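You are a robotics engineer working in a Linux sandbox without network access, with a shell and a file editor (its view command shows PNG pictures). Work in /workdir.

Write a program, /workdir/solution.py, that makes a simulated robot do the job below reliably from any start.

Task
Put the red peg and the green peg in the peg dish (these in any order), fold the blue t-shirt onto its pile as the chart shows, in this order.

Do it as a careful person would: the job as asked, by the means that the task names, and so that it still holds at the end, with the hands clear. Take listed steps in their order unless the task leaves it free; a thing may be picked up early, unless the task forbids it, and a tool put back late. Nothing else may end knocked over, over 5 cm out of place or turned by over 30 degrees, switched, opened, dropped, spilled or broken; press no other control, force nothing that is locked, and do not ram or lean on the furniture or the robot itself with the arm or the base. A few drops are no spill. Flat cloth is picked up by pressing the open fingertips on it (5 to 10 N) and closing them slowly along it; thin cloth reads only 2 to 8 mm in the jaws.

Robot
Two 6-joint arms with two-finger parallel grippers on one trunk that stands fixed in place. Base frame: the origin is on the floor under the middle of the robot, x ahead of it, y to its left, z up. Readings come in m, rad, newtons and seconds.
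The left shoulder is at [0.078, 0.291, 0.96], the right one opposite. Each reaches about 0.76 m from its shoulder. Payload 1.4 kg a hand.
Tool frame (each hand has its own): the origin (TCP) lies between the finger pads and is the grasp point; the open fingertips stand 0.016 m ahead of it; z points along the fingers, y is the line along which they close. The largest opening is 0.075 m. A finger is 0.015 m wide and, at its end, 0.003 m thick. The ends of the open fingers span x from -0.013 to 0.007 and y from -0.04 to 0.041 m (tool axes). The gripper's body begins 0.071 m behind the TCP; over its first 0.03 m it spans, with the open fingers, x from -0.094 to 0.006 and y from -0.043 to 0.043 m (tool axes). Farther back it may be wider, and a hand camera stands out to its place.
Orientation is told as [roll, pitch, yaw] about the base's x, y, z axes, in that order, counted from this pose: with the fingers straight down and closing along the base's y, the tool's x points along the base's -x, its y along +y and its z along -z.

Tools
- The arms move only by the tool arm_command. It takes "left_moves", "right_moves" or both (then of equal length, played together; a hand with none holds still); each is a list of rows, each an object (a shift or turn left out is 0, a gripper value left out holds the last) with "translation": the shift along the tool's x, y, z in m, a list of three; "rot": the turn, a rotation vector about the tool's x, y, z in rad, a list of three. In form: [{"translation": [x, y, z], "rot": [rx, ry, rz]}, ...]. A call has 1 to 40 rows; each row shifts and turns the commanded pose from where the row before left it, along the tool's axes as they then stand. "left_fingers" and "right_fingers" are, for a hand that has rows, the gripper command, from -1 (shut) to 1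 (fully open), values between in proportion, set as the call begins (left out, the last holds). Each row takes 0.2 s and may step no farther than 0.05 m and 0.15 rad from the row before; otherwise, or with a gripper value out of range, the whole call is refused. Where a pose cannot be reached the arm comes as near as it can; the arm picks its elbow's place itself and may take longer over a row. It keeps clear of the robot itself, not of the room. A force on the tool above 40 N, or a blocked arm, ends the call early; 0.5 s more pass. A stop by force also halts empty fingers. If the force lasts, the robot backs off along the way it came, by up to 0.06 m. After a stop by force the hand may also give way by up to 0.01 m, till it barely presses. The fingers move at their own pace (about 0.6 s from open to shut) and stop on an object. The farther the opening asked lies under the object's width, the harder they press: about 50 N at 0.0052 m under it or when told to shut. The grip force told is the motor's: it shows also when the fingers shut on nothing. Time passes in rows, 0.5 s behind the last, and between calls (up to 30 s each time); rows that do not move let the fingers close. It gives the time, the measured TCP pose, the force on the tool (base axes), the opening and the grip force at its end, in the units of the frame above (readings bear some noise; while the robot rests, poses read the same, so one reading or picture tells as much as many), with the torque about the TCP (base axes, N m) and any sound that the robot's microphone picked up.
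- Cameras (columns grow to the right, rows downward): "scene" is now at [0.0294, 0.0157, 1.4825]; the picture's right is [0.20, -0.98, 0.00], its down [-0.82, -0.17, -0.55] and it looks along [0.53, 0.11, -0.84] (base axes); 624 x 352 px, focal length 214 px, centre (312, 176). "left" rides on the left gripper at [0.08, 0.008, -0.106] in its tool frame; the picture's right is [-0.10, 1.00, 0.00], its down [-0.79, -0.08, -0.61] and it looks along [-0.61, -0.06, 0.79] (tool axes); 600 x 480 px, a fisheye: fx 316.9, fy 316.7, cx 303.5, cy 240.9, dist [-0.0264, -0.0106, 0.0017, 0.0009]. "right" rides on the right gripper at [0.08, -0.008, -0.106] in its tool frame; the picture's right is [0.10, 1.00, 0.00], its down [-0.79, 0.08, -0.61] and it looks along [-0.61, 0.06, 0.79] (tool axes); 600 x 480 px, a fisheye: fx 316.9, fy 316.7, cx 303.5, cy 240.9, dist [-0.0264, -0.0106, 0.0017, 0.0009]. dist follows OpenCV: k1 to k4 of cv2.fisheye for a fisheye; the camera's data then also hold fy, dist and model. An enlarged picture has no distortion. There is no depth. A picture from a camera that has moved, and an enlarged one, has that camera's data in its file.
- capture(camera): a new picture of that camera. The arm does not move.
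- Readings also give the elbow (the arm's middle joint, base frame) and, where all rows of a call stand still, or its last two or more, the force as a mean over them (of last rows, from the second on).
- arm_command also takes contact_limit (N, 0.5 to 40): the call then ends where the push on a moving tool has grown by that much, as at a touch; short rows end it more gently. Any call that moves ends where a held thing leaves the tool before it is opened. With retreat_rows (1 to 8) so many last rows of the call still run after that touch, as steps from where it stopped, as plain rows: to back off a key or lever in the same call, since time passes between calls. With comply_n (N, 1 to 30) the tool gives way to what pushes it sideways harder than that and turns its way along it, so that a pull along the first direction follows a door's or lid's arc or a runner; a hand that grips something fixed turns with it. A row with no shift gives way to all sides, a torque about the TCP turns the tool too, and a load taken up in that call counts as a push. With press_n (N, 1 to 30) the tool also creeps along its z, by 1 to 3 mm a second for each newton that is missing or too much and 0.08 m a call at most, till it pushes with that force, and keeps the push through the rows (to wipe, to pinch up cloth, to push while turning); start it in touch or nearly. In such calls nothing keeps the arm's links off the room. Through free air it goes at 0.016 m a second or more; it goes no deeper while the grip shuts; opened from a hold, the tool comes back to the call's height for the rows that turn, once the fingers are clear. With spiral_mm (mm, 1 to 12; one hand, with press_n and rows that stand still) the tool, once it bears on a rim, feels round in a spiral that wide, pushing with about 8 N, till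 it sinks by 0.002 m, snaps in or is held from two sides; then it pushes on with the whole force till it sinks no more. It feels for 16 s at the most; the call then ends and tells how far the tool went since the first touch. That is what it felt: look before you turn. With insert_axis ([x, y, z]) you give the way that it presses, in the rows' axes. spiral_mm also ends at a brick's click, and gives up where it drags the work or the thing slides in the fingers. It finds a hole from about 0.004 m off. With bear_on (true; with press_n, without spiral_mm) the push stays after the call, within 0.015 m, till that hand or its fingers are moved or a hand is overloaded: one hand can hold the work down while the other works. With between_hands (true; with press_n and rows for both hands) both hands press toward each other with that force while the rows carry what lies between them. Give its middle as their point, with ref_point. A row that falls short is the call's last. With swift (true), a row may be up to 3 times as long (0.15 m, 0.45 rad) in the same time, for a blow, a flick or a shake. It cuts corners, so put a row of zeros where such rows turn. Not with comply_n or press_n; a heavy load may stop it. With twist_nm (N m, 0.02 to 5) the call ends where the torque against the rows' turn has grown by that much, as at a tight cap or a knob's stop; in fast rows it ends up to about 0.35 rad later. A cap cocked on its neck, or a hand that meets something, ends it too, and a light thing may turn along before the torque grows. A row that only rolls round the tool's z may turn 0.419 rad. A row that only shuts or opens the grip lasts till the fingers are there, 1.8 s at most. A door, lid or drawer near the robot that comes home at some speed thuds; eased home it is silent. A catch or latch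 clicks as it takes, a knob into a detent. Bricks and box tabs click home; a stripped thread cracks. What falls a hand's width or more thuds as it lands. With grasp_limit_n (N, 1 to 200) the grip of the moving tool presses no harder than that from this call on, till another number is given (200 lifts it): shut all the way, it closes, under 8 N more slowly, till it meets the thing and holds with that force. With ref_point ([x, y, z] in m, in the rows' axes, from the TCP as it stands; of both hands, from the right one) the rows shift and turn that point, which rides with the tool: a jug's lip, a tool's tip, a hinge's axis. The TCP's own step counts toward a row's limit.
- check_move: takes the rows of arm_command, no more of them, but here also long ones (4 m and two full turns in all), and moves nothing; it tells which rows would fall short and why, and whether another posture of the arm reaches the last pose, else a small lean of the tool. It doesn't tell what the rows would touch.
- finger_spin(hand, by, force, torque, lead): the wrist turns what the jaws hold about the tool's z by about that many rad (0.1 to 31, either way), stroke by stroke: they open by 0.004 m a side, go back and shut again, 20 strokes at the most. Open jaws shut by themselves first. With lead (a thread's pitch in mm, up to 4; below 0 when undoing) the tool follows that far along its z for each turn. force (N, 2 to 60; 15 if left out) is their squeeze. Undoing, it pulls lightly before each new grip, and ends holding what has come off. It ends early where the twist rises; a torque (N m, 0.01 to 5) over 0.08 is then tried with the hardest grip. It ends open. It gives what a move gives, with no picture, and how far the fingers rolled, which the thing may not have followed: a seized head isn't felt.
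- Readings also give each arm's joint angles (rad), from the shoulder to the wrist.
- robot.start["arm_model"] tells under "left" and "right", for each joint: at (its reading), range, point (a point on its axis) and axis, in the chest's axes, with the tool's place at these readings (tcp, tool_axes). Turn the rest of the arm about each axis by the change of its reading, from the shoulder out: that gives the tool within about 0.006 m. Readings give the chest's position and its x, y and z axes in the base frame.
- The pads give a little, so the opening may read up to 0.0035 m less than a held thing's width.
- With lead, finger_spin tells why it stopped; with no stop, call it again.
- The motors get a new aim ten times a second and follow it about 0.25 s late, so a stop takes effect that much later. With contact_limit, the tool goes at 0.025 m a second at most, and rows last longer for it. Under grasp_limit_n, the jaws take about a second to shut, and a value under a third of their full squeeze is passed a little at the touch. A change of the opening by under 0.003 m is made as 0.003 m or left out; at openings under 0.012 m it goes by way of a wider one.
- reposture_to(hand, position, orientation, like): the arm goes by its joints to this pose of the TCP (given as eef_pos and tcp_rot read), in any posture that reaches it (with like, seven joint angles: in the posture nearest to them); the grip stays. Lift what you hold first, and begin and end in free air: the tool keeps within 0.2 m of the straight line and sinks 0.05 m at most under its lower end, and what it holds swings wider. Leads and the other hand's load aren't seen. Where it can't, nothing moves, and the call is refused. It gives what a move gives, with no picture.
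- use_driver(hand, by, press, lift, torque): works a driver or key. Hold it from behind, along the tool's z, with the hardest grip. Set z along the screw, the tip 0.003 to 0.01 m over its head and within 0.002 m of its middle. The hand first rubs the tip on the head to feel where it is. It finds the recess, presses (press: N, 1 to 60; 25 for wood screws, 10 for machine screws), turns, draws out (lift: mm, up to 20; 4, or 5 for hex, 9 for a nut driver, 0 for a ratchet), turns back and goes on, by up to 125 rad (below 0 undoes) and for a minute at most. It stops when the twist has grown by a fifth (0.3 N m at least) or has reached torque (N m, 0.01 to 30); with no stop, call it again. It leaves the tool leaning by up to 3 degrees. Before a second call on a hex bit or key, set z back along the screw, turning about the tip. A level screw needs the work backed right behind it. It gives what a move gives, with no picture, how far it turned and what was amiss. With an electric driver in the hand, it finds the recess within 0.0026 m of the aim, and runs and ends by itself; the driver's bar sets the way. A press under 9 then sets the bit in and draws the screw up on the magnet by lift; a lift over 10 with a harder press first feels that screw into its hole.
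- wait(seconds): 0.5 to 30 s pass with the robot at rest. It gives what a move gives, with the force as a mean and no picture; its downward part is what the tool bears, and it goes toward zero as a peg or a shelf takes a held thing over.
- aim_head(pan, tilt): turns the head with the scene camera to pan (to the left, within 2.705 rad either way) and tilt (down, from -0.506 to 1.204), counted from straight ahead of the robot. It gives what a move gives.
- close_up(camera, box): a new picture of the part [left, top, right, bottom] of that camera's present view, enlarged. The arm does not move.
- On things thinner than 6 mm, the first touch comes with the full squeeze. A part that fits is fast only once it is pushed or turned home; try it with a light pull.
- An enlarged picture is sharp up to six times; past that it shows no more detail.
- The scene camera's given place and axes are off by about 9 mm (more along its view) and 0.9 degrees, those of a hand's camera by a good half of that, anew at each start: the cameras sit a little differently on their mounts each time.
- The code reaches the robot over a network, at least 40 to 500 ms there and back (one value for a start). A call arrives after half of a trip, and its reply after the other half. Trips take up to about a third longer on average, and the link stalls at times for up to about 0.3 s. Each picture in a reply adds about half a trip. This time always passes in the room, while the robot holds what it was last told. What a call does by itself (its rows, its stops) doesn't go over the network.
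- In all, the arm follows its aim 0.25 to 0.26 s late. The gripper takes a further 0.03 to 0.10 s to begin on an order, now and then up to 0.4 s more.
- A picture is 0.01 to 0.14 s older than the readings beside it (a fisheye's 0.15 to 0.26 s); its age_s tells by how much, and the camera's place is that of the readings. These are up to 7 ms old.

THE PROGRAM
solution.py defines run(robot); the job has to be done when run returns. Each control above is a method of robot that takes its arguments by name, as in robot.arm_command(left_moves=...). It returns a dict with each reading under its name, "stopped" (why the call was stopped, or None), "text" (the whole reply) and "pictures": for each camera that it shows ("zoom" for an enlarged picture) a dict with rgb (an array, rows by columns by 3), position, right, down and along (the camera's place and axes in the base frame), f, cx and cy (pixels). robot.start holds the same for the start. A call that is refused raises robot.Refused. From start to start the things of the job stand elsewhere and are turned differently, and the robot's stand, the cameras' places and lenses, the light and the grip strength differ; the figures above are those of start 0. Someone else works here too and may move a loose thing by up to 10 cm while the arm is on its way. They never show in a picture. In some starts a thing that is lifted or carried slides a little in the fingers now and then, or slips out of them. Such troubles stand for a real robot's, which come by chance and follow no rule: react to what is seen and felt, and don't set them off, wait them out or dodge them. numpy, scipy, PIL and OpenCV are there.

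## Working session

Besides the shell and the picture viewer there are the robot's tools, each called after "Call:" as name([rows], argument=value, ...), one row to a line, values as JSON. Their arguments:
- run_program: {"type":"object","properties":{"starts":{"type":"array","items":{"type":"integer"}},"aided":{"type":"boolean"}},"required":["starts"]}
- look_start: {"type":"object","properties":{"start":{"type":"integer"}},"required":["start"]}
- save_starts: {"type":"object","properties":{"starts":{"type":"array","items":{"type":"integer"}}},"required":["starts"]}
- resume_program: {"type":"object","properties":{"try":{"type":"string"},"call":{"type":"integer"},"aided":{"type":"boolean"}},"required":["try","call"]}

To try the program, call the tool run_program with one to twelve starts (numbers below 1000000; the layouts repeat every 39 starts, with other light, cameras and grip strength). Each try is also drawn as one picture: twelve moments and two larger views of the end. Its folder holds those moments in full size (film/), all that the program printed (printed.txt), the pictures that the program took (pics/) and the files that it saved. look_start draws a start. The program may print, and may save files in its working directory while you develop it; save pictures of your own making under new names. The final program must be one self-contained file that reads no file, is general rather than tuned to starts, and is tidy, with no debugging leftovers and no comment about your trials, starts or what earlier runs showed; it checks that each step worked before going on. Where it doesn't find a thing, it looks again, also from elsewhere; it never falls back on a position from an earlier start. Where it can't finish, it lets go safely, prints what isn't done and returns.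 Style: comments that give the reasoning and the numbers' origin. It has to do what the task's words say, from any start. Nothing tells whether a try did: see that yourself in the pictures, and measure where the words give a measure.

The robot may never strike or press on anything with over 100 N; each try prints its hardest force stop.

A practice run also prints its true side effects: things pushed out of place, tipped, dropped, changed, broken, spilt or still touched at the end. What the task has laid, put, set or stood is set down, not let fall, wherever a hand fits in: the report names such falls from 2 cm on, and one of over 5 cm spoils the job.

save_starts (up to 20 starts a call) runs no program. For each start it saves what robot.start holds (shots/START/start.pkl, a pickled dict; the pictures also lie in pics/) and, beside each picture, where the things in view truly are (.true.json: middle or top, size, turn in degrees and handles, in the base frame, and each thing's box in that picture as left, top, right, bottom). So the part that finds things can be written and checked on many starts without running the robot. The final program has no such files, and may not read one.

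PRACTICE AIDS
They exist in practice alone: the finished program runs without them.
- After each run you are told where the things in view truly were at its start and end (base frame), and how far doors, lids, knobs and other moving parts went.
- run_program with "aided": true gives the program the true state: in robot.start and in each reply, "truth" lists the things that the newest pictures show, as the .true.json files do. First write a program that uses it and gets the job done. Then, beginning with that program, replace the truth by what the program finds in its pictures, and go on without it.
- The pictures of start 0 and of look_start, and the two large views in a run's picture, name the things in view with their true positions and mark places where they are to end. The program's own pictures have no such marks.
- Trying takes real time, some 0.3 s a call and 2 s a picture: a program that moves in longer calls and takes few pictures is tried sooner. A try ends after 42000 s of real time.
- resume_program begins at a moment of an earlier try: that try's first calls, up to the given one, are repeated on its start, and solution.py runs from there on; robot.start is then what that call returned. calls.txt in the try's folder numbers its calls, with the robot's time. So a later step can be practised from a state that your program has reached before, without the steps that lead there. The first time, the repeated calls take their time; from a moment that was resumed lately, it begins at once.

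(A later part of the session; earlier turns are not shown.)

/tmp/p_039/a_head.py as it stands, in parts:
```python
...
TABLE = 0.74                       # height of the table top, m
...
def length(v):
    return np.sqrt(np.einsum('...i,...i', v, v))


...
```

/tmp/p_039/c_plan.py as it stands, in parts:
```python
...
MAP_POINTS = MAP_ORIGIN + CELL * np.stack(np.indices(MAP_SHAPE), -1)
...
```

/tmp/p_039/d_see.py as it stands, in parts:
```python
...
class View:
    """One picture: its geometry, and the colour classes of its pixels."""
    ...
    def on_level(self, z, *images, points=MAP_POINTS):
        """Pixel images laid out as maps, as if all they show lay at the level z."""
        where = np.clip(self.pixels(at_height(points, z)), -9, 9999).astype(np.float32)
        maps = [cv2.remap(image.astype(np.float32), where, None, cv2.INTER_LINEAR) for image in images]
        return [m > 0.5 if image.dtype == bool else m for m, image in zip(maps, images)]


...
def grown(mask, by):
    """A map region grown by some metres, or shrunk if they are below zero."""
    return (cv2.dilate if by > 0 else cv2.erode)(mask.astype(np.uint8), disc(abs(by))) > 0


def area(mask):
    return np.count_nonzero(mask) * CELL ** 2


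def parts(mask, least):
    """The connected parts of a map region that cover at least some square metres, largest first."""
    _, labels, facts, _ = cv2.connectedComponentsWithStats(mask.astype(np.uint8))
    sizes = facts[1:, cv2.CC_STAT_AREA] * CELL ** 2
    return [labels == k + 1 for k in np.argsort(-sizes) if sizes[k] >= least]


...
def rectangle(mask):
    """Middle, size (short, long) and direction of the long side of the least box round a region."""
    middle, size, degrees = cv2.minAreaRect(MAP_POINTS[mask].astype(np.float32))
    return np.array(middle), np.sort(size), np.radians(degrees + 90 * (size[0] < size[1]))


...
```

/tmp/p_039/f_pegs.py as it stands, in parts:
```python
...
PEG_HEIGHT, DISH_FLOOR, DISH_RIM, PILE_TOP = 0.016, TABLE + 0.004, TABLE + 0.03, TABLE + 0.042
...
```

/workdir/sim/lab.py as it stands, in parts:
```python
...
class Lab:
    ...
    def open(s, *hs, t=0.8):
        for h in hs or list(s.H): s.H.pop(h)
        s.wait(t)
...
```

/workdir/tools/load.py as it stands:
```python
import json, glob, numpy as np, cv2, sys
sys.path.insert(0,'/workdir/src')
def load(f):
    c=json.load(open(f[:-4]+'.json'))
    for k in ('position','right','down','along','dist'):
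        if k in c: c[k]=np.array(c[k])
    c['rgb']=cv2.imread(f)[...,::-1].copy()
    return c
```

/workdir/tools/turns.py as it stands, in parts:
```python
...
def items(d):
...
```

```bash
cd /workdir && cat p/a_head.py p/d_see.py tools/dev.py
```

```text
"""Put two pegs in their dish, then fold a crumpled t-shirt onto its pile."""
import contextlib
import itertools

import cv2
import numpy as np
from scipy import ndimage
from scipy.spatial.transform import Rotation

TABLE = 0.74                       # height of the table top, m
UP = np.array([0.0, 0.0, 1.0])
HANDS = ('left', 'right')
LEFT, RIGHT = 0, 1


class Trouble(Exception):
    """A step that cannot be done."""


class Slip(Trouble):
    """A step that went wrong, and is worth another try."""


class Blocked(Slip):
    """A pose that the arms did not get to."""


def length(v):
    return np.sqrt(np.einsum('...i,...i', v, v))


def unit(v):
    return v / (length(v)[..., None] + 1e-12)


def heading(angle):
    return np.stack([np.cos(angle), np.sin(angle)], -1)


def bearing(v):
    return np.arctan2(v[..., 1], v[..., 0])


def across(v):
    """The level vector v turned a quarter to the left."""
    return np.stack([-v[..., 1], v[..., 0]], -1)


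def beyond(values):
    return np.maximum(values, 0)


def wrap(angle, period=2 * np.pi):
    return (angle + period / 2) % period - period / 2


def at_height(xy, z):
    xy = np.asarray(xy)[..., :2]
    return np.concatenate([xy, np.broadcast_to(z, xy.shape[:-1])[..., None]], -1)


# ---------------------------------------------------------------- seeing
class View:
    """One picture: its geometry, and the colour classes of its pixels."""

    def __init__(self, picture):
        self.rgb = np.asarray(picture['rgb'])
        self.position = np.array(picture['position'], float)
        self.axes = np.array([picture[k] for k in ('right', 'down', 'along')], float)
        self.focal = np.array([picture['f'], picture.get('fy', picture['f'])])
        self.centre = np.array([picture['cx'], picture['cy']])
        self.fisheye = picture['dist'] if picture.get('model') == 'fisheye' else None
        # Logarithms of colour ratios do not change with shade; the 6 calms dark pixels.
        red, green, blue = np.moveaxis(
            np.log(cv2.GaussianBlur(self.rgb.astype(np.float32), (0, 0), 0.7) + 6), -1, 0)
        r, b = red - green, blue - green
        self.warmth, self.light = r - b, np.maximum(np.maximum(red, green), blue)
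        self.vivid = np.abs(r)
        # Wood reads r = 0 to 0.2 and b = -0.1 to -0.4; each limit is about half way to a thing.
        lit = self.light > np.log(30)
        self.red = lit & (r + 0.5 * b > 0.25) & (r > 0.35)
        self.green = lit & (r < -0.12) & (b < -0.2) & (r + b < -0.5)
        self.yellow = lit & (b < -0.9) & (np.abs(r - 0.1) < 0.3)
        self.blue = lit & (b - r > 0.42) & (b > 0.08)
        # The printed sun is paler than the dish, but has blue all round it.
        within_blue = ndimage.binary_fill_holes(ndimage.binary_dilation(self.blue, iterations=2))
        self.sun = within_blue & (b < -0.55) & (np.abs(r - 0.1) < 0.3)

    def _radius(self, angle):
        if self.fisheye is None:
            return np.tan(np.minimum(angle, 1.5))
        return angle * np.polyval(np.r_[self.fisheye[::-1], 1], angle ** 2)

    def pixels(self, points):
        local = (points - self.position) @ self.axes.T
        off_axis = length(local[..., :2]) + 1e-9
        scale = self._radius(np.arctan2(off_axis, local[..., 2])) / off_axis
        return self.centre + self.focal * local[..., :2] * scale[..., None]

    def rays(self, pixels):
        offset = (np.asarray(pixels, float) - self.centre) / self.focal
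        table = np.linspace(0, 1.4, 400)
        angle = np.interp(length(offset), self._radius(table), table)
        return at_height(unit(offset) * np.sin(angle)[..., None], np.cos(angle)) @ self.axes

    def cast(self, pixels, z):
        """Where the pixels' rays meet the level z."""
        rays = self.rays(pixels)
        return (self.position + rays * (z - self.position[2]) / np.minimum(rays[..., 2:], -0.02))[..., :2]

    def on_level(self, z, *images, points=MAP_POINTS):
        """Pixel images laid out as maps, as if all they show lay at the level z."""
        where = np.clip(self.pixels(at_height(points, z)), -9, 9999).astype(np.float32)
        maps = [cv2.remap(image.astype(np.float32), where, None, cv2.INTER_LINEAR) for image in images]
        return [m > 0.5 if image.dtype == bool else m for m, image in zip(maps, images)]


def disc(radius):
    return cv2.getStructuringElement(cv2.MORPH_ELLIPSE, (2 * round(radius / CELL) + 1,) * 2)


def grown(mask, by):
    """A map region grown by some metres, or shrunk if they are below zero."""
    return (cv2.dilate if by > 0 else cv2.erode)(mask.astype(np.uint8), disc(abs(by))) > 0


def area(mask):
    return np.count_nonzero(mask) * CELL ** 2


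def parts(mask, least):
    """The connected parts of a map region that cover at least some square metres, largest first."""
    _, labels, facts, _ = cv2.connectedComponentsWithStats(mask.astype(np.uint8))
    sizes = facts[1:, cv2.CC_STAT_AREA] * CELL ** 2
    return [labels == k + 1 for k in np.argsort(-sizes) if sizes[k] >= least]


def outline(mask):
    """The outer border of a region's largest part, anticlockwise, in metres."""
    borders = cv2.findContours(mask.astype(np.uint8), cv2.RETR_EXTERNAL, cv2.CHAIN_APPROX_NONE)[0]
    return MAP_ORIGIN + CELL * max(borders, key=cv2.contourArea)[:, 0, ::-1]


def polygon(corners):
    cells = np.round(16 * (np.asarray(corners) - MAP_ORIGIN) / CELL).astype(np.int32)
    return cv2.fillPoly(np.zeros(MAP_SHAPE, np.uint8), [cells[:, ::-1]], 1, shift=4) > 0


def hull(mask):
    return polygon(cv2.convexHull(MAP_POINTS[mask].astype(np.float32))[:, 0])


def rectangle(mask):
    """Middle, size (short, long) and direction of the long side of the least box round a region."""
    middle, size, degrees = cv2.minAreaRect(MAP_POINTS[mask].astype(np.float32))
    return np.array(middle), np.sort(size), np.radians(degrees + 90 * (size[0] < size[1]))


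def box_of(mask, up):
    """Middle, direction, width and length of a boxy region that lies within 0.35 rad of a direction.

    The outermost 2 % at each side do not count, so that a small tip does not move the box.
    """
    ups = heading(bearing(up) + np.linspace(-0.35, 0.35, 71))
    axes = np.stack([across(ups), ups], 1)
    low, high = np.percentile(axes @ MAP_POINTS[mask].T, [2, 98], axis=-1)
    best = np.argmin(ndimage.uniform_filter1d(np.prod(high - low, -1), 7))
    return (low + high)[best] / 2 @ axes[best], ups[best], *(high - low)[best] / 0.96


def straight_side(mask, outward):
    """A point on the longest straight piece of a region's border that faces about outward,
    that piece's own normal, and its length."""
    border = outline(mask)
    normals = -across(unit(np.roll(border, -5, 0) - np.roll(border, 5, 0)))
    border = border[(normals @ outward > 0.85) & ((border - MAP_POINTS[mask].mean(0)) @ outward > 0)]
    if len(border) < 10:
        return MAP_POINTS[mask].mean(0), outward, 0.0
    reach = heading(bearing(outward) + np.linspace(-0.3, 0.3, 41)) @ border.T
    on_line = (np.abs(reach[:, ::3, None] - reach[:, None]) < 0.004).reshape(-1, len(border))
    points = border[on_line[np.argmax(on_line.sum(1))]]
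    normal = np.linalg.eigh(np.cov(points.T))[1][:, 0]
    normal *= np.sign(normal @ outward)
    return points.mean(0) + CELL / 2 * normal, normal, len(points) * CELL


def along_border(corners, step):
    """Points at even steps on the lines through some corners."""
    way = np.r_[0, np.cumsum(length(np.diff(corners, axis=0)))]
    return np.stack([np.interp(np.arange(0, way[-1], step), way, a) for a in np.transpose(corners)], -1)


def fit_shape(mask, shape, middle, angle, span, swing):
    """Shift and turn points, from a guessed pose, till they lie on a region's border.

    Returns their root mean square distance from it, and the pose. No point counts for more
    than 0.02 m, so that a part may be hidden or touch something else.
    """
    field = np.minimum(np.abs(distance_to(mask)), 0.02) ** 2
    for span, step, swing, turns in ((span, 0.012, swing, 21), (0.014, 0.002, swing / 8, 11)):
        steps = np.arange(-span, span + 1e-6, step)
        middles = middle + np.stack(np.meshgrid(steps, steps), -1).reshape(-1, 2)
        angles = angle + np.linspace(-swing, swing, turns)
        misfit = np.array([sample(field, middles[:, None] + shape @ [way, across(way)]).mean(1)
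                           for way in heading(angles)])
        i, j = np.unravel_index(np.argmin(misfit), misfit.shape)
        middle, angle = middles[j], angles[i]
    return np.sqrt(misfit.min()), middle, angle


def cloth_map(view, z=TABLE):
    """Map of the blue cloth, with its print: all that is less warm than wood between blue."""
    blue, warmth, light = view.on_level(z, view.blue, view.warmth, view.light)
    blue = grown(grown(blue, -0.002), 0.002)
    closed = grown(grown(blue, 0.016), -0.016)
    ring = grown(closed, 0.03) & ~closed & (light > np.log(90))
    if not ring.any():
        return blue
    pale = (warmth < np.median(warmth[ring]) - 0.2) & (light > np.log(90))
    return ndimage.binary_fill_holes(blue | closed & pale)


def find_front(view, things):
    """Map of how far each cell lies behind the table's front edge.

    The edge is the longest straight step from dim to bright that has all things behind it.
    If none shows, the table reaches under the trunk.
    """
    light = cv2.GaussianBlur(view.on_level(TABLE, view.light)[0], (0, 0), 2)
    seen = ~grown((light < np.log(85)) | things, 0.014) & (length(MAP_POINTS - [0.3, 0]) < 0.65)
    slope = np.stack(np.gradient(light), -1)
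    seen &= length(slope) > 0.008
    points, slope, held = MAP_POINTS[seen], unit(slope[seen]), MAP_POINTS[things][::20]
    best = (0.3 * 0.004 / CELL ** 2, heading(0.0), 0.1)      # an edge shows for 0.3 m at least
    for inward in heading(np.radians(np.arange(-70, 70, 0.5))):
        along = slope @ inward
        votes, steps = np.histogram(points @ inward, 200, (-0.2, 0.6),
                                    weights=np.sign(along) * (np.abs(along) > 0.95))
        votes = np.convolve(votes, [0.25, 0.5, 0.25], 'same') * (steps[1:] < np.min(held @ inward) + 0.02)
        if votes.max() > best[0]:
            best = (votes.max(), inward, steps[np.argmax(votes) + 1])
    return MAP_POINTS @ best[1] - best[2]


def find_chart(view, things, depth):
    """Map of the chart, which stands on the table and is less warm in colour than the wood."""
    warmth, light = (cv2.medianBlur(m, 5) for m in view.on_level(TABLE, view.warmth, view.light))
    ring = grown(things, 0.05) & ~grown(things, 0.025) & (depth > 0.02) & (light > np.log(90))
    pale = ((warmth < np.median(warmth[ring]) - 0.12) & (light > np.median(light[ring]) - 0.3)
            & (np.abs(depth - 0.47) < 0.27) & ~grown(things, 0.01) & (length(MAP_POINTS) < 1.0))
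    writing = np.abs(cv2.Laplacian(light, cv2.CV_32F))
    found = parts(grown(grown(pale, 0.008), -0.028), 0.004)
    if not found:
        return np.zeros(MAP_SHAPE, bool)
    return hull(grown(max(found, key=lambda part: writing[part].sum()), 0.022))


def find_cloths(view):
    """Maps of the broad blue things within reach, from left to right."""
    blue = cloth_map(view) & (length(MAP_POINTS - [0.1, 0]) < 0.85)
    cores = parts(grown(blue, -0.024), 0.0005)
    found = [grown(core, 0.04) & blue for core in cores if length(MAP_POINTS[core].mean(0)) < 0.85]
    return sorted(found, key=lambda part: -MAP_POINTS[part][:, 1].mean())


def find_prints(view, z):
    """The suns of face-up shirts: where each is, and the direction from the waves under it to it."""
    yellow, blue, light = view.on_level(z, view.sun, view.blue, view.light)
    white = ~blue & ~yellow & (light > np.log(110)) & grown(cloth_map(view, z), -0.006)
    prints = []
    for part in parts(grown(yellow, -0.004), 0.0002):
        sun = MAP_POINTS[part].mean(0)
        waves = MAP_POINTS[white & (np.abs(length(MAP_POINTS - sun) - 0.07) < 0.022)]
        if len(waves) > 30:
            prints.append((sun, bearing(sun - waves.mean(0))))
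    return prints


def dish_map(view, z):
    """Map of the yellow dish as if it lay at the level z; empty if it does not show."""
    yellow = grown(grown(view.on_level(z, view.yellow)[0], 0.006), -0.006)
    found = parts(yellow & (length(MAP_POINTS) < 1.0), 0.006)
    return hull(found[0]) if found else np.zeros(MAP_SHAPE, bool)


def find_dish(view):
    """Map of the yellow dish at the height of its rim, or None."""
    dish = dish_map(view, TABLE + 0.025)
    return dish if dish.any() else None


# ---- development only
import time as _time, builtins as _b, pickle as _pk, traceback as _tb
np.set_printoptions(precision=3, suppress=True, linewidth=220)
_log = open('log.txt', 'w')
_T0 = _time.time(); CAP = 55; import os as _os, re as _re; START = int(_re.findall(r'\d+', _os.getcwd())[-1])
def note(*a): _b.print('   #', *[round(float(x), 4) if isinstance(x, (float, np.floating)) else x for x in a], file=_log, flush=True)
def dump(name, img): cv2.imwrite(name + '.png', img)
class Spy:
    def __init__(s, r): s.r = r; s.start = r.start; s.Refused = r.Refused; s.n = 0; s.body = None; s.truth = r.start.get('truth'); s.cpu = _time.process_time()
    def __getattr__(s, name):
        def call(**kw):
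            if _time.time() - _T0 > CAP * 60: raise TimeoutError('dev cap')
            t = _time.time(); cpu = _time.process_time() - s.cpu; r = getattr(s.r, name)(**kw); s.n += 1; s.truth = r.get('truth', s.truth)
            hs = [h for h in HANDS if h + '_moves' in kw and h + '_eef_pos' in r]
            msg = f"{s.n:3d} t={r.get('t')} cpu {cpu:.1f} real {_time.time() - t:.0f} {name} " + ' '.join(f'{k}={len(v) if "moves" in k else round(v, 2) if isinstance(v, float) else v}' for k, v in kw.items())
            for h in hs: msg += f"\n      {h[0]} p={np.array(r[h + '_eef_pos'])} F={r[h + '_contact_force']} w={r[h + '_gripper_width']}"
            for l in r['text'].split('\n'):
                if l and not l.startswith(('t:', 'chest', 'head', 'left_', 'right_', 'left joints allow', 'right joints allow', 'stops so far')) and name not in ('capture', 'close_up'): msg += '\n      !! ' + l[:600]
            _b.print(msg, file=_log, flush=True); s.cpu = _time.process_time(); return r
        return call
def true(body, name='blue t-shirt'):
    return next((t for t in body.robot.truth or [] if t['name'] == name and 'centre' in t), None)
_send0 = Body._send
def _send1(s, path, hands, opening, **o):
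    ok = _send0(s, path, hands, opening, **o)
    note('lag mm', *[((s.pose(h)[0] - forward(h, s.aim[h])[0]) * 1000).round(0) for h in hands], 'mrad', *[((s.aim[h] - s.joints()[h]) * 1000).round(0) for h in hands]); return ok
Body._send = _send1
_run = run
def run(robot):
    try: main(Spy(robot))
    except Exception: note(_tb.format_exc())
def look(body, tag):
    p = np.array([body.tip(h) for h in BOTH if np.abs(body.aim[h] - PARK[h]).max() > 0.2]); m = p.mean(0)
    c = body.wide.pixels(m - UP * max(m[2] - TABLE - 0.04, 0) / 2 + [0.04, 0, 0]); r = np.array([110, 62]) * (1.4 if m[2] > 1.05 else 1.0)
    body.robot.close_up(camera='scene', box=np.clip([c - r, c + r], 0, [624, 352]).astype(int).ravel().tolist()); tell(body, tag)
def tell(body, tag):
    t = true(body); note('TRUE', tag, t and {k: t.get(k) for k in ('own_corners', 'neck', 'lies_open', 'top_z', 'size', 'centre', 'yaw')}, 'tips', body.tip(0), body.tip(1))
PEEK = False
def peek(body, hands):
    if PEEK:
        for h in hands: body.robot.capture(camera=HANDS[h])
def resumed(robot):
    robot.start = dict(robot.start); robot.start['pictures'] = {h: robot.capture(camera=h)['pictures'][h] for h in HANDS}
    return Body(robot)
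def slabs(body): note('TRUE', [(t['name'][:6], t['centre'], t.get('yaw', t.get('turn_deg'))) for t in body.robot.truth or [] if t['name'] in ('folded blue t-shirt', 'peg dish') and 'centre' in t])
```

```bash
cd /workdir && ls keep/039_start110 keep/039_start110/pics | head -40; grep -v 'lag mm' keep/039_start110/log.txt | cut -c1-260 | sed -n 1,110p
```

```text
keep/039_start110:
calls.txt
film
film.png
log.txt
pics
printed.txt
solution.py

keep/039_start110/pics:
000_left.json
000_left.png
000_right.json
000_right.png
000_scene.json
000_scene.png
003_scene.json
003_scene.png
006_left.json
006_left.png
008_left.json
008_left.png
011_left.json
011_left.png
024_scene.json
024_scene.png
026_left.json
026_left.png
029_left.json
029_left.png
036_left.json
036_left.png
043_scene.json
043_scene.png
045_left.json
045_left.png
055_scene.json
055_scene.png
057_left.json
057_left.png
   # mount 0 [ 2.306 -0.648 -8.015]
   # mount 1 [-2.828 -6.758 -2.867]
   # transit fault 0.0
  1 t=2.5 cpu 0.2 real 9 arm_command left_moves=7 right_moves=7 swift=True
      l p=[0.159 0.471 1.038] F=[0.1, -1.1, -2.0] w=0.0751
      r p=[ 0.158 -0.471  1.04 ] F=[1.7, -1.7, 1.1] w=0.0751
  2 t=4.0 cpu 0.0 real 5 aim_head pan=0.0 tilt=1.0
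  3 t=None cpu 0.0 real 3 capture camera=scene
   # transit fault 0.0
  4 t=9.7 cpu 2.2 real 17 arm_command left_moves=9 swift=True
      l p=[0.297 0.203 0.927] F=[0.0, 0.1, 1.9] w=0.0751
  5 t=None cpu 0.0 real 6 capture camera=left
   # transit fault 0.0007
  6 t=12.9 cpu 0.9 real 10 arm_command left_moves=4 left_fingers=1.0 swift=True
      l p=[0.208 0.188 0.818] F=[-0.6, 0.9, 1.9] w=0.0751
  7 t=None cpu 0.0 real 4 capture camera=left
   # peg red (array([0.203, 0.191]), np.float64(2.274096881141256)) hand 0 dish False seen (array([0.21 , 0.217]), np.float64(2.248820310672721))
   # transit fault 0.0008
  8 t=15.6 cpu 0.7 real 8 arm_command left_moves=2 left_fingers=1.0 swift=True
      l p=[0.212 0.213 0.818] F=[2.5, -1.9, -1.6] w=0.0751
  9 t=None cpu 0.0 real 4 capture camera=left
   # peg red (array([0.21 , 0.217]), np.float64(2.248820310672721)) hand 0 dish False seen (array([0.21 , 0.215]), np.float64(2.252505559990994))
   # press fault 0.0024
 10 t=18.6 cpu 0.3 real 8 arm_command left_moves=6 left_fingers=0.12
      l p=[0.215 0.209 0.762] F=[-1.3, 1.4, 8.8] w=0.0422
 11 t=20.9 cpu 0.0 real 9 arm_command left_moves=1 left_fingers=-1.0 grasp_limit_n=25
      l p=[0.211 0.207 0.761] F=[-1.4, -0.5, 6.5] w=0.0148
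 12 t=22.1 cpu 0.0 real 7 arm_command left_moves=1 left_fingers=-1.0 grasp_limit_n=25
      l p=[0.211 0.207 0.761] F=[-2.5, -1.1, 7.4] w=0.0148
   # lead fault 0.0013
 13 t=23.4 cpu 0.0 real 7 arm_command left_moves=2
      l p=[0.221 0.206 0.815] F=[-0.2, 0.5, -1.1] w=0.0148
   # transit fault 0.0003
 14 t=26.0 cpu 0.1 real 13 arm_command left_moves=8
      l p=[0.355 0.143 0.82 ] F=[-2.2, 1.0, 1.6] w=0.0148
   # press fault 0.002
 15 t=27.9 cpu 0.0 real 10 arm_command left_moves=5
      l p=[0.361 0.142 0.761] F=[-3.6, 1.4, 7.1] w=0.0148
 16 t=29.8 cpu 0.0 real 7 arm_command left_moves=3 left_fingers=-0.15 grasp_limit_n=200
      l p=[0.361 0.142 0.761] F=[1.0, 0.6, 7.3] w=0.0318
   # lead fault 0.0004
 17 t=31.2 cpu 0.0 real 4 arm_command left_moves=2
      l p=[0.359 0.142 0.817] F=[0.7, -0.1, -1.1] w=0.0318
   # transit fault 0.0
 18 t=33.4 cpu 0.1 real 7 arm_command left_moves=6 swift=True
      l p=[0.16  0.474 1.041] F=[0.7, 0.5, 1.9] w=0.0318
 19 t=None cpu 0.0 real 2 capture camera=scene
   # transit fault 0.0
 20 t=37.7 cpu 0.9 real 10 arm_command left_moves=9 swift=True
      l p=[0.299 0.203 0.928] F=[-0.2, 0.9, 1.7] w=0.0318
 21 t=None cpu 0.0 real 3 capture camera=left
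   # transit fault 0.0
 22 t=41.1 cpu 0.8 real 9 arm_command left_moves=6 left_fingers=1.0 swift=True
      l p=[0.347 0.119 0.818] F=[-4.2, 3.2, 0.3] w=0.0744
 23 t=None cpu 0.0 real 3 capture camera=left
   # mount 0 [ 4.014  0.021 -7.109]
   # peg red (array([0.348, 0.119]), np.float64(-3.1083418326195122)) hand 0 dish True seen (array([0.355, 0.141]), np.float64(-3.137432950589251))
   # press fault 0.001
 24 t=43.9 cpu 0.3 real 24 arm_command left_moves=5 left_fingers=0.12
      l p=[0.355 0.14  0.756] F=[-0.1, -0.8, 10.1] w=0.0414
 25 t=46.3 cpu 0.0 real 17 arm_command left_moves=1 left_fingers=-1.0 grasp_limit_n=25
      l p=[0.354 0.142 0.756] F=[-0.6, 1.1, 6.2] w=0.0144
 26 t=47.4 cpu 0.0 real 6 arm_command left_moves=1 left_fingers=-1.0 grasp_limit_n=25
      l p=[0.355 0.142 0.756] F=[-1.8, 0.0, 7.0] w=0.0144
   # lead fault 0.0005
 27 t=48.8 cpu 0.0 real 7 arm_command left_moves=2
      l p=[0.358 0.139 0.817] F=[1.3, -1.1, -1.3] w=0.0144
   # transit fault 0.0
 28 t=51.0 cpu 0.1 real 10 arm_command left_moves=6
      l p=[0.366 0.336 0.824] F=[0.4, -0.4, 1.3] w=0.0144
 29 t=None cpu 0.0 real 4 capture camera=left
   # dish [0.368 0.356] (array([0.376, 0.379]), array([0.12 , 0.126]), np.float64(1.5707963267948966))
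   # press fault 0.0023
 30 t=53.7 cpu 0.3 real 10 arm_command left_moves=4
      l p=[0.371 0.357 0.76 ] F=[-2.6, -0.4, 3.5] w=0.0144
 31 t=55.1 cpu 0.0 real 7 arm_command left_moves=3 left_fingers=-0.15 grasp_limit_n=200
      l p=[0.371 0.359 0.76 ] F=[-0.1, -0.2, 3.6] w=0.0322
   # lead fault 0.0006
 32 t=56.7 cpu 0.0 real 5 arm_command left_moves=2
      l p=[0.379 0.357 0.823] F=[2.3, 0.6, -2.3] w=0.0322
   # transit fault 0.0
 33 t=58.7 cpu 0.1 real 6 arm_command left_moves=5 swift=True
      l p=[0.159 0.468 1.038] F=[0.6, -0.9, -1.8] w=0.0322
 34 t=None cpu 0.0 real 2 capture camera=scene
   # transit fault 0.0
 35 t=63.0 cpu 0.9 real 10 arm_command left_moves=9 swift=True
      l p=[0.3   0.203 0.926] F=[-0.1, 1.5, 1.1] w=0.0322
 36 t=None cpu 0.0 real 3 capture camera=left
   # transit fault 0.0016
 37 t=67.4 cpu 0.9 real 10 arm_command left_moves=10 left_fingers=1.0 swift=True
      l p=[0.21  0.061 0.855] F=[0.5, -0.3, -1.0] w=0.0751
      !! left hand out of reach, approached as far as the arm can: row 10 (row 10: the arm would meet the robot's body; short by 0.008 m and 0.07 rad)
      !! stopped in row 10 (left hand): the arm was blocked (arm near the robot's body); the commanded pose is now the measured one
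 38 t=68.6 cpu 0.0 real 4 reposture_to hand=left position=[0.2098, 0.061, 0.8554] orientation=[0.192, 0.478, 0.714]
   # transit fault 0.0007
 39 t=70.6 cpu 0.1 real 5 arm_command left_moves=5 left_fingers=1.0 swift=True
      l p=[0.208 0.04  0.821] F=[1.7, -1.4, -1.0] w=0.0751
      !! left hand out of reach, approached as far as the arm can: row 5 (row 5: the arm would meet the robot's body; short by 0.026 m and 0.175 rad)
 40 t=71.7 cpu 0.0 real 3 reposture_to hand=left position=[0.208, 0.0399, 0.8208] orientation=[0.492, 0.244, 1.304]
   # transit fault 0.0
 41 t=73.4 cpu 0.1 real 4 arm_command left_moves=3 left_fingers=1.0 swift=True
      l p=[0.205 0.04  0.818] F=[2.9, -2.1, -1.9] w=0.0751
      !! left hand out of reach, approached as far as the arm can: row 3 (row 3: the arm would meet the robot's body; short by 0.025 m and 0.087 rad)
   # transit fault 0.0008
 42 t=76.2 cpu 0.1 real 6 arm_command left_moves=7 swift=True
      l p=[0.155 0.472 1.042] F=[0.1, -0.8, -2.8] w=0.0751
 43 t=None cpu 0.0 real 2 capture camera=scene
   # transit fault 0.0
 44 t=80.4 cpu 0.9 real 9 arm_command left_moves=9 swift=True
      l p=[0.295 0.203 0.93 ] F=[-1.7, 0.7, 0.4] w=0.0751
```

```bash
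cd /workdir && grep -v 'lag mm' keep/039_start78/log.txt | cut -c1-260 | grep -n 'peg\|!!\|fault' | sed -n 1,70p; cat p/c_plan.py
```

```text
2:   # transit fault 0.0
8:   # transit fault 0.0
12:   # peg red (array([0.529, 0.152]), np.float64(-3.1050922645043317)) hand 0 dish True seen (array([0.53 , 0.132]), np.float64(-3.108785007592341))
13:   # press fault 0.0009
20:   # lead fault 0.0005
23:   # transit fault 0.0
28:   # press fault 0.0022
33:   # lead fault 0.0013
36:   # transit fault 0.0
40:   # transit fault 0.0
45:   # peg green (array([ 0.413, -0.241]), np.float64(1.7386055608633126)) hand 0 dish True seen None
46:   # transit fault 0.0
50:   # transit fault 0.0
55:   # peg green (array([ 0.413, -0.241]), np.float64(1.7386055608633126)) hand 0 dish True seen None
56:   # transit fault 0.0
60:   # transit fault 0.0
65:   # peg green (array([ 0.413, -0.241]), np.float64(1.739661566974983)) hand 0 dish True seen None
66:   # transit fault 0.0
70:   # transit fault 0.0
74:   # peg green (array([ 0.413, -0.241]), np.float64(1.7386055608633126)) hand 0 dish True seen None
75:   # transit fault 0.0
79:   # transit fault 0.0
84:   # peg green (array([ 0.412, -0.241]), np.float64(1.7387564998919416)) hand 0 dish True seen None
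85:   # transit fault 0.0
89:   # transit fault 0.0
94:   # peg green (array([ 0.413, -0.241]), np.float64(1.739661566974983)) hand 0 dish True seen None
95:   # transit fault 0.0
99:   # transit fault 0.0
104:   # peg green (array([ 0.413, -0.241]), np.float64(1.7386055608633126)) hand 0 dish True seen None
105:   # transit fault 0.0
109:   # transit fault 0.0
114:   # peg green (array([ 0.413, -0.241]), np.float64(1.739661566974983)) hand 0 dish True seen None
115:   # transit fault 0.0
119:   # transit fault 0.0
124:   # peg green (array([ 0.413, -0.241]), np.float64(1.7386055608633126)) hand 0 dish True seen None
125:   # transit fault 0.0
131:    put_pegs(body, table)
133:  File "solution.py", line 952, in put_pegs
134:    raise Trouble('the pegs are not in the dish')
135:<run_path>.Trouble: the pegs are not in the dish
137:   # ALL DONE ['the pegs into the dish', 'the shirt onto its pile']
# ---------------------------------------------------------------- maps and motion planning
CELL = 0.002                                     # side of a map cell, m
MAP_ORIGIN, MAP_SHAPE = np.array([-0.1, -0.9]), (550, 900)     # rows along x, columns along y
MAP_POINTS = MAP_ORIGIN + CELL * np.stack(np.indices(MAP_SHAPE), -1)
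# The trunk's shoulder plate, with the 0.017 m that the robot itself keeps from it.
PLATE = np.array([[-0.3, -0.427, 0.853], [0.174, 0.427, 0.912]])
MARGIN = 0.012                                   # covers the arms' lag and reading errors
ROOMY = 0.045                                    # the clearance that is kept where it costs little
BOTH = np.array([LEFT, RIGHT])


def sample(field, xy):
    cells = np.moveaxis((np.asarray(xy)[..., :2] - MAP_ORIGIN) / CELL, -1, 0)
    flat = ndimage.map_coordinates(field, cells.reshape(2, -1), float, order=1, mode='nearest')
    return flat.reshape(cells.shape[1:])


def distance_to(mask):
    """Distance of each map cell from a region, below zero inside it."""
    outside, inside = (cv2.distanceTransform(m.astype(np.uint8), cv2.DIST_L2, 5)
                       for m in (mask == 0, mask != 0))
    return np.clip((outside - inside) * CELL, -1, 1)


def box_distance(excess):
    return length(np.maximum(excess, 0)) + np.minimum(excess.max(-1), 0)


class Room:
    """What the arms keep clear of: table, trunk, and named blocks that stand on the table."""

    def __init__(self):
        self.blocks = {}
        self.touched = ()                 # the blocks that are being worked on, and are not avoided
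        self.wider = np.zeros(2)          # further distance to keep from the room, and between the arms

    def put(self, name, mask, top):
        self.blocks[name] = (distance_to(mask), top)

    @contextlib.contextmanager
    def touching(self, *names):
        self.touched = names
        try:
            yield
        finally:
            self.touched = ()

    def clearance(self, balls):
        """Free space round each ball; the two finger balls may touch the table."""
        free = box_distance(np.abs(balls - PLATE.mean(0)) - np.ptp(PLATE, axis=0) / 2)
        free[..., 2:] = np.minimum(free[..., 2:], balls[..., 2:, 2] - TABLE)
        for name, (field, top) in self.blocks.items():
            if name not in self.touched:
                free = np.minimum(free, box_distance(np.stack([sample(field, balls), balls[..., 2] - top], -1)))
        return free - RADII


def arm_gaps(a, b):
    """Free space between each ball of one arm and each of the other."""
    square = (np.sum(a * a, -1)[..., :, None] + np.sum(b * b, -1)[..., None, :]
              - 2 * a @ np.swapaxes(b, -1, -2))
    return np.sqrt(np.maximum(square, 0)) - ARM_RADII[:, None] - ARM_RADII


def refine(room, path, fixed, points, axes, pull, twist):
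    """Bend a joint path (steps, hands, joints) toward wanted tips and axes (Gauss-Newton).

    pull and twist weigh the points and axes; what is marked fixed stays. The weights put
    joint ranges and clearance first, then the points, the axes and smoothness. Returns the
    path and its worst fault in metres: a point missed, or a ball far inside the margin.
    """
    steps = len(path)
    loose = np.repeat(~fixed.ravel(), 6)
    change = np.diff(np.eye(steps), axis=0)
    smooth = np.kron(0.03 ** 2 * change.T @ change, np.diag([1, 1, 1, 0.4, 0.4, 0.3] * 2))
    probes = 1e-4 * np.vstack([np.zeros(12), np.eye(12)]).reshape(13, 1, 2, 6)

    def errors(q, wider=room.wider):
        tip, now, balls = forward(BOTH, q)
        gaps = arm_gaps(balls[..., 0, :, :], balls[..., 1, :, :]) - wider[1] - MARGIN / 2     # both arms stray
        free = np.minimum(room.clearance(balls) - wider[0], np.stack([gaps.min(-1), gaps.min(-2)], -2))
        turn = (now - axes) * twist[..., None, None]
        return np.concatenate([pull[..., None] * (tip - points),
                               -2 * beyond(MARGIN - free) - 0.15 * beyond(ROOMY - free),
                               turn[..., 1], turn[..., 2],
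                               2 * (q - np.clip(q, JOINT_MIN, JOINT_MAX))], -1)

    def cost(q):
        return np.sum(errors(q) ** 2) + q.ravel() @ smooth @ q.ravel()

    worst, damping = cost(path), 1e-3
    for _ in range(30):
        error = errors(path + probes).reshape(13, steps, -1)
        slope = np.moveaxis(error[1:] - error[0], 0, 1) / 1e-4
        normal = smooth.copy()
        for k, block in enumerate(slope @ np.swapaxes(slope, 1, 2)):
            normal[12 * k:12 * k + 12, 12 * k:12 * k + 12] += block
        descent = -(slope @ error[0][..., None]).ravel() - smooth @ path.ravel()
        normal, before = normal[np.ix_(loose, loose)], worst
        for _ in range(7):
            trial = path.copy()
            trial.reshape(-1)[loose] += np.linalg.solve(normal + damping * np.eye(len(normal)),
                                                        descent[loose])
            if (value := cost(trial)) < worst:
                path, worst, damping = trial, value, damping / 4
                break
            damping = damping * 6 + 1e-5
        if before - worst < 0.003 * before:
            break
    path = np.where(fixed[..., None], path, np.clip(path, JOINT_MIN - 0.02, JOINT_MAX + 0.02))
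    error = errors(path, (0, 0))
    fault = np.maximum(length(error[..., :3]) * (pull >= 1), -error[..., 3:3 + len(RADII)].min(-1) / 2)
    return path, np.max(fault * ~fixed)


def plan_transit(room, start, goals, height=TABLE + 0.115):
    """A path to joint goals {hand: q} that climbs steeply and crosses above the heap."""
    end = np.array([goals.get(hand, start[hand]) for hand in BOTH])
    share = 0.5 - 0.5 * np.cos(np.linspace(0, np.pi, 14))
    path = start + share[:, None, None] * (end - start)
    points, axes, _ = forward(BOTH, path)
    ramps = [points[k, :, 2] + 3 * length((points - points[k])[..., :2]) for k in (0, -1)]
    points[..., 2] = np.maximum(points[..., 2], np.minimum(height, np.minimum(*ramps)))
    fixed = np.tile([hand not in goals for hand in BOTH], (len(path), 1))
    fixed[[0, -1]] = True
    weights = np.ones(fixed.shape)
    return refine(room, path, fixed, points, axes, 0.2 * weights, 0.01 * weights)


def plan_carry(room, start, tracks, turns=None, twist=0.012):
    """A path on which tips follow {hand: points} and keep their axes, or take on {hand: axes}."""
    steps = 1 + len(next(iter(tracks.values())))
    path = np.tile(start, (steps, 1, 1))
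    points, axes, _ = forward(BOTH, path)
    fixed = np.ones((steps, 2), bool)
    for hand, track in tracks.items():
        points[1:, hand], fixed[1:, hand] = track, False
    for hand, end in (turns or {}).items():
        if end.ndim == 2:
            turn = Rotation.from_matrix(end @ axes[0, hand].T).as_rotvec()
            end = Rotation.from_rotvec(np.linspace(0 * turn, turn, steps)[1:]).as_matrix() @ axes[0, hand]
        axes[1:, hand] = end
    weights = np.ones(fixed.shape)
    # The search ends in the nearest hollow, so it begins at the wanted poses, or else at the start.
    wanted = np.clip(np.unwrap(inverse(BOTH, points, axes), axis=0), JOINT_MIN, JOINT_MAX)
    best = refine(room, np.where(fixed[..., None], path, wanted), fixed, points, axes, weights, twist * weights)
    if best[1] > MARGIN / 2:
        best = min(best, refine(room, path, fixed, points, axes, weights, twist * weights), key=lambda plan: plan[1])
    return best


def grips(room, hand, point, closing, slack, max_tilt, spin=0.0, lean=0.0):
    """Poses with both fingertips level at a point, best first: their costs and joints.

    closing is the wanted direction of the jaws' travel, and slack how far it may be off;
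    max_tilt is passed only where nothing else reaches.
    The wrist keeps room for a later spin about the upright. With a lean it also stands out from
    the robot, and one fingertip is higher than the other.
    """
    off, flip, tilt = (a.ravel() for a in np.meshgrid(
        np.linspace(-1, 1, 15), (-0.5 * np.pi, 0.5 * np.pi), np.linspace(-1, 1, 19) * (max_tilt + 0.225)))
    axes = leaned(tool_axes(closing + off * slack + flip, tilt), np.array([lean, 0.0]))
    tip = point + np.outer(np.abs(axes[:, 2, :2]) @ [0.007, 0.02], UP)
    q = inverse(hand, np.stack([tip, tip + 0.04 * UP]), axes)
    spare = np.minimum(q - JOINT_MIN, JOINT_MAX - q).min((0, 2))
    free = room.clearance(forward(hand, q[0])[2]).min(-1)
    cost = (0.5 * off ** 2 + 4 * tilt ** 2 + 25 * beyond(np.abs(tilt) - max_tilt) + 0.05 * q[0, :, 5] ** 2
            + 2 * beyond(0.15 - spare) + 30 * beyond(2 * MARGIN - free) + 100 * beyond(MARGIN - free)
            + 10 * beyond(np.abs(q[0, :, 5] + SIDE[hand] * spin) - JOINT_MAX[5]))
    order = [k for k in np.argsort(cost) if spare[k] > 0 and free[k] > MARGIN / 2]
    return cost[order], q[0, order]


def shifted(hand, q, by):
    """The joints for the pose of q moved by a vector."""
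    tip, axes, _ = forward(hand, q)
    return inverse(hand, tip + by, axes)


def best_pair(options, rises, wider):
    """Of each hand's grips the cheapest two that keep the arms apart.

    That also holds when they are lifted by their rises, and when either hand trails the other upward.
    """
    if not all(len(cost) for cost, _ in options):
        return None
    costs, poses = zip(*([a[::len(a) // 130 + 1] for a in option] for option in options))
    shares = ([0, 1, 0.4, 0], [0, 1, 0, 0.4])
    balls = [forward(hand, np.stack([shifted(hand, q, share * rises[hand] * UP) for share in shares[hand]], 1))[2]
             .astype(np.float32) for hand, q in enumerate(poses)]
    gap = np.array([arm_gaps(left, balls[RIGHT]).min((1, 2, 3)) for left in balls[LEFT]]) - wider
    cost = costs[LEFT][:, None] + costs[RIGHT] + 15 * beyond(ROOMY - gap) + 100 * beyond(2 * MARGIN - gap)
    i, j = np.unravel_index(np.argmin(np.where(gap > 0, cost, np.inf)), cost.shape)
    note('pair gap', gap[i, j] + wider, 'cost', cost[i, j])  #dev
    return (poses[LEFT][i], poses[RIGHT][j]) if gap[i, j] > 0 else None
```

```bash
cd /workdir && ls keep/039_start78/pics | head -30; grep -v 'lag mm' keep/039_start78/log.txt | cut -c1-200 | sed -n 38,50p; python tools/sheet.py view/a.png 2 1 keep/039_start78/pics/0{1[5-9],2[0-3]}_*.png; cat tools/sheet.py; cat p/b_kin.py
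```

```text
000_left.json
000_left.png
000_right.json
000_right.png
000_scene.json
000_scene.png
003_scene.json
003_scene.png
005_left.json
005_left.png
013_left.json
013_left.png
019_scene.json
019_scene.png
021_left.json
021_left.png
024_scene.json
024_scene.png
026_left.json
026_left.png
029_scene.json
029_scene.png
031_left.json
031_left.png
034_scene.json
034_scene.png
036_left.json
036_left.png
039_scene.json
039_scene.png
      l p=[0.16  0.47  1.042] F=[0.6, 1.6, 3.0] w=0.0324
 16 t=None cpu 0.0 real 2 capture camera=scene
   # transit fault 0.0
 17 t=27.9 cpu 1.1 real 16 arm_command left_moves=13 left_fingers=1.0 swift=True
      l p=[ 0.408 -0.235  0.814] F=[-2.8, 3.4, -1.3] w=0.0747
 18 t=None cpu 0.0 real 3 capture camera=left
   # mount 0 [-6.668 -2.826  6.237]
   # peg green (array([ 0.413, -0.241]), np.float64(1.7386055608633126)) hand 0 dish True seen None
   # transit fault 0.0
 19 t=31.7 cpu 0.3 real 15 arm_command left_moves=13 swift=True
      l p=[0.159 0.473 1.041] F=[-0.1, -1.4, -0.9] w=0.0747
 20 t=None cpu 0.0 real 2 capture camera=scene
   # transit fault 0.0
import sys, numpy as np, cv2
def sheet(ims, cols, out, scale=1.0, labels=None):
    ims=[cv2.imread(i) if isinstance(i,str) else i for i in ims]
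    ims=[cv2.resize(i,None,fx=scale,fy=scale,interpolation=cv2.INTER_AREA if scale<1 else cv2.INTER_CUBIC) for i in ims]
    h=max(i.shape[0] for i in ims); w=max(i.shape[1] for i in ims)
    rows=(len(ims)+cols-1)//cols
    S=np.zeros((rows*h,cols*w,3),np.uint8)
    for k,i in enumerate(ims):
        if i.ndim==2: i=cv2.cvtColor(i,cv2.COLOR_GRAY2BGR)
        r,c=divmod(k,cols); S[r*h:r*h+i.shape[0],c*w:c*w+i.shape[1]]=i
        if labels: 
            cv2.putText(S,str(labels[k]),(c*w+4,r*h+16),0,0.5,(0,0,0),3); cv2.putText(S,str(labels[k]),(c*w+4,r*h+16),0,0.5,(0,255,255),1)
    cv2.imwrite(out,S)
if __name__=='__main__':
    out,cols,scale=sys.argv[1],int(sys.argv[2]),float(sys.argv[3])
    fs=sys.argv[4:]
    sheet(fs,cols,out,scale,[f.split('/')[-1][:-4] for f in fs])
# ---------------------------------------------------------------- kinematics
# The lengths and ranges are those of robot.start["arm_model"], in closed form: a waist,
# three parallel pitch joints, a sideways lean and a roll whose axis misses the fingers.
# All places of a hand in this program are those of its tip, the middle between the fingertips.
SIDE = np.array([1.0, -1.0])
WAIST = np.array([[0.06, 0.3, 0.96], [0.06, -0.3, 0.96]])
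SHOULDER, UPPER_ARM, FOREARM, WRIST, ELBOW_ZERO = 0.02, 0.264, 0.2523, 0.0739, 0.2401
TIP = 0.016                                                    # fingertips ahead of the TCP
WRIST_TO_TIP = np.array([0.044, 0.0, 0.1664 + TIP])
# The ranges less 0.06 rad for corrections; the elbow also stays 0.3 rad short of straight.
JOINT_MIN = np.array([-2.52, -1.47, ELBOW_ZERO + 0.3, -1.47, 0.1, -2.0])
JOINT_MAX = np.array([2.95, 2.0, 2.99, 1.47, 3.04, 2.0])
STIFFNESS = np.array([80.0, 80.0, 80.0, 10.0, 10.0, 10.0])    # N m/rad, torque over lag
DOWN = np.diag([-1.0, 1.0, -1.0])                              # tool axes at roll = pitch = yaw = 0
FULL_OPENING = 0.075
# Balls that cover an arm: a place, the radius toward the room (below zero if it does not count
# there), and that toward the other arm, which also covers what check_move keeps apart.
# First fingers, body, wrist and hand camera, as x, y, z in tool axes.
TOOL_BALLS = np.array(
    [[0, 0, 0, 0.014, 0.022], [-0.008, 0, -0.025, 0.025, 0.031], [-0.025, 0, -0.05, 0.035, 0.032]]
    + [[x, side * y, z, *radii] for side in SIDE for x, y, z, *radii in (
        [-0.078, 0.028, -0.085, 0.022, 0.022], [-0.044, 0.028, -0.085, 0.022, 0.022],
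        [-0.01, 0.028, -0.085, 0.022, 0.022], [-0.114, 0.075, -0.073, -0.03, -0.008])]
    + [[-0.044, 0, -0.125, 0.034, 0.034], [-0.044, 0, -0.166, 0.038, 0.038],
       [0.08, 0, -0.106, 0.018, 0.022], [0.035, 0, -0.12, 0.018, 0.018]]) - [0, 0, TIP, 0, 0]
# Then the wrist's motor and the forearm, along and across their links.
WRIST_BALLS = np.array([[-0.023, -0.083, -0.03, 0.028], [0.027, -0.076, -0.03, 0.028]])
FOREARM_BALLS = np.array([[0, 0, 0.04, 0.052], [0.063, 0, 0.04, 0.042], [0.126, 0, 0.04, 0.036],
                          [0.189, 0, 0.04, 0.036], [0.252, 0, 0.04, 0.049], [0.041, -0.063, -0.03, 0.069]])
RADII, ARM_RADII = np.vstack([balls[:, -2:] for balls in (TOOL_BALLS, WRIST_BALLS, FOREARM_BALLS)]).T


def forward(hand, q):
    """Tip, tool axes and ball centres for joint angles; hand may be an array of hands."""
    side = SIDE[hand][..., None]
    waist, shoulder, elbow, pitch, lean, roll = np.moveaxis(q, -1, 0)[..., None]
    out = at_height(heading(-(side * waist)[..., 0]), 0.0)

    def link(angle):
        return np.sin(angle) * out + np.cos(angle) * UP

    pitch, lean, roll = shoulder + elbow + pitch, side * (lean - np.pi / 2), -side * roll
    first = WAIST[hand] + SHOULDER * out + UPPER_ARM * link(shoulder)
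    forearm = [link(shoulder + elbow - ELBOW_ZERO + turn) for turn in (0, np.pi / 2)]
    ahead, aside, back = link(pitch), at_height(across(out), 0.0), link(pitch + np.pi / 2)
    z = np.cos(lean) * ahead + np.sin(lean) * aside
    y = np.cos(lean) * aside - np.sin(lean) * ahead
    axes = np.stack([np.cos(roll) * back + np.sin(roll) * y,
                     np.cos(roll) * y - np.sin(roll) * back, z], -1)
    wrist = first + FOREARM * forearm[0] + WRIST * ahead
    tip = wrist + axes @ WRIST_TO_TIP
    balls = np.concatenate([tip[..., None, :] + TOOL_BALLS[:, :3] @ np.swapaxes(axes, -1, -2),
                            wrist[..., None, :] + WRIST_BALLS[:, :2] @ np.stack([z, back], -2),
                            first[..., None, :] + FOREARM_BALLS[:, :2] @ np.stack(forearm, -2)], -2)
    return tip, axes, balls


def inverse(hand, tip, axes):
    """Joint angles for tool poses; a pose beyond reach gives a straight elbow."""
    side, wrist = SIDE[hand], tip - axes @ WRIST_TO_TIP - WAIST[hand]
    azimuth, x, z = bearing(wrist), axes[..., 0], axes[..., 2]
    out = at_height(heading(azimuth), 0.0)
    pitch = wrap(np.arctan2(np.sum(z * out, -1), z[..., 2]) - 2.0) + 2.0
    lean = np.arcsin(np.clip(np.sum(z * np.cross(UP, out), -1), -1, 1))
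    back = np.cos(pitch)[..., None] * out - np.sin(pitch)[..., None] * UP
    roll = np.arctan2(np.sum(x * np.cross(z, back), -1), np.sum(x * back, -1))
    far = length(wrist[..., :2]) - SHOULDER - WRIST * np.sin(pitch)
    high = wrist[..., 2] - WRIST * np.cos(pitch)
    bend = np.arccos(np.clip((far ** 2 + high ** 2 - UPPER_ARM ** 2 - FOREARM ** 2)
                             / (2 * UPPER_ARM * FOREARM), -1, 1))
    shoulder = np.arctan2(far, high) - np.arctan2(FOREARM * np.sin(bend),
                                                  UPPER_ARM + FOREARM * np.cos(bend))
    elbow = bend + ELBOW_ZERO
    return np.stack([-side * azimuth, shoulder, elbow, pitch - shoulder - elbow,
                     np.pi / 2 + side * lean, -side * roll], -1)


def tool_axes(yaw, tilt):
    """Fingers down, closing across the direction yaw, their tips tilted toward it."""
    yaw, tilt = np.broadcast_arrays(yaw, tilt)
    toward = at_height(heading(yaw), 0.0)
    y = np.cross(UP, toward)
    z = np.sin(tilt)[..., None] * toward - np.cos(tilt)[..., None] * UP
    return np.stack([np.cross(y, z), y, z], -1)


def turned(axes, angle):
    return Rotation.from_rotvec(angle * UP).as_matrix() @ axes


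def leaned(axes, lean):
    """Tool axes turned so that the wrist moves toward a level vector, by its length in rad."""
    return Rotation.from_rotvec(at_height(across(lean), 0.0)).as_matrix() @ axes


def pressing(hand, q, force):
    """The joint command that makes the soft arm at q push straight down with that force."""
    probes = forward(hand, q + 1e-4 * np.vstack([np.zeros(6), np.eye(6)]))[0][:, 2]
    return q - force * (probes[1:] - probes[0]) / 1e-4 / STIFFNESS
```

View /workdir/view/a.png

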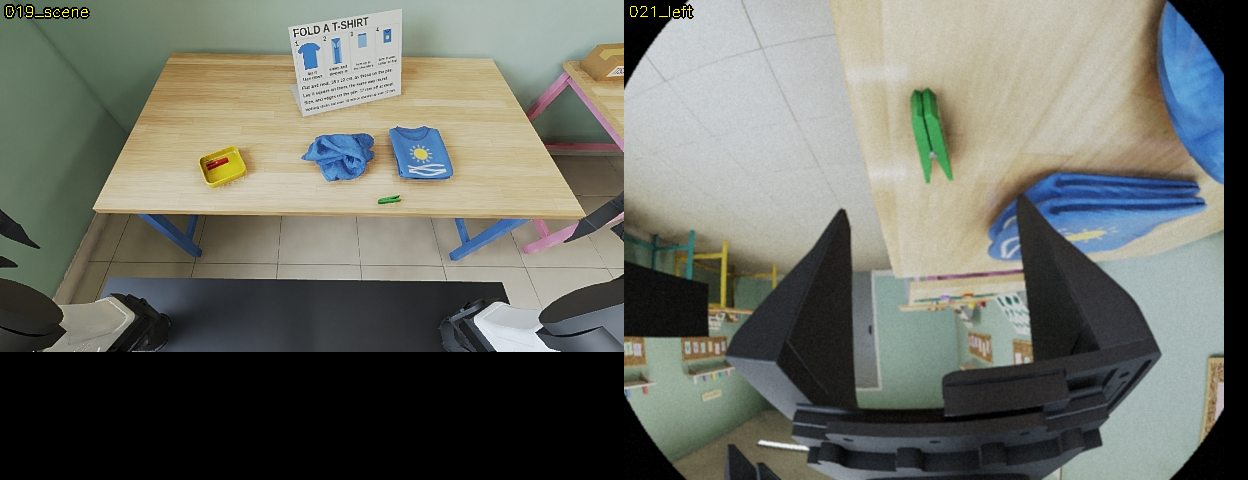

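```bash
cd /workdir && cat tools/prog.py; cat > /tmp/dbg.py <<'E'
import sys; sys.path.insert(0,'tools')
from prog import *
import json
def load(f):
    d=json.load(open(f+'.json')); d['rgb']=cv2.imread(f+'.png')[...,::-1]; return d
pic=load('keep/039_start78/pics/021_left'); print({k:v for k,v in pic.items() if k!='rgb'})
v=View(pic)
mask, vivid, light = v.on_level(TABLE + PEG_HEIGHT / 2, v.green, v.vivid, v.light)
allowed=length(MAP_POINTS-[0.413,-0.241])<0.15
for part in parts(grown(grown(mask & allowed, 0.006), -0.006), 0.0001):
    print(area(part), rectangle(part), np.exp(np.percentile(light[grown(part, 0.03) & ~part], 75)))
cv2.imwrite('view/a.png', v.green.astype(np.uint8)*255)
E
python /tmp/dbg.py
```

```text
import glob,sys,json,numpy as np,cv2
sys.path.insert(0,'/workdir/tools')
from load import load
from sheet import sheet
np.set_printoptions(precision=3,suppress=True,linewidth=200)
def source(upto='z'): return ''.join(open(f).read() for f in sorted(glob.glob('/workdir/p/[a-z]_*.py')) if f.split('/')[-1][0]<=upto)
def use(g,upto='z'): exec(compile(source(upto),'prog','exec'),g)
def things(n): return sum((json.load(open(f'/workdir/shots/{n%39}/pics/000_{c}.true.json'))['things'] for c in ('scene','left','right')),[])
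def clear():
    out={}
    for d in sorted(glob.glob('/workdir/runs/005*')+glob.glob('/workdir/runs/009*')):
        out[int(d.split('start')[1])]=sorted(glob.glob(d+'/pics/*_scene.png'))[1]
    return out
def show(m): 
    m=m if m.ndim==3 else np.repeat(m[...,None].astype(np.uint8)*255,3,2)
    return np.ascontiguousarray(m[::-1,::-1,::-1])
{'position': [0.3958, -0.1062, 0.8397], 'right': [0.9941, 0.0859, 0.0664], 'down': [-0.0492, -0.1889, 0.9808], 'along': [0.0968, -0.9783, -0.1835], 'f': 316.9, 'cx': 303.5, 'cy': 240.9, 'fy': 316.7, 'dist': [-0.0264, -0.0106, 0.0017, 0.0009], 'model': 'fisheye', 'age_s': 0.201}Traceback (most recent call last):
  File "/tmp/dbg.py", line 7, in <module>
    v=View(pic)
      ^^^^
NameError: name 'View' is not defined
```

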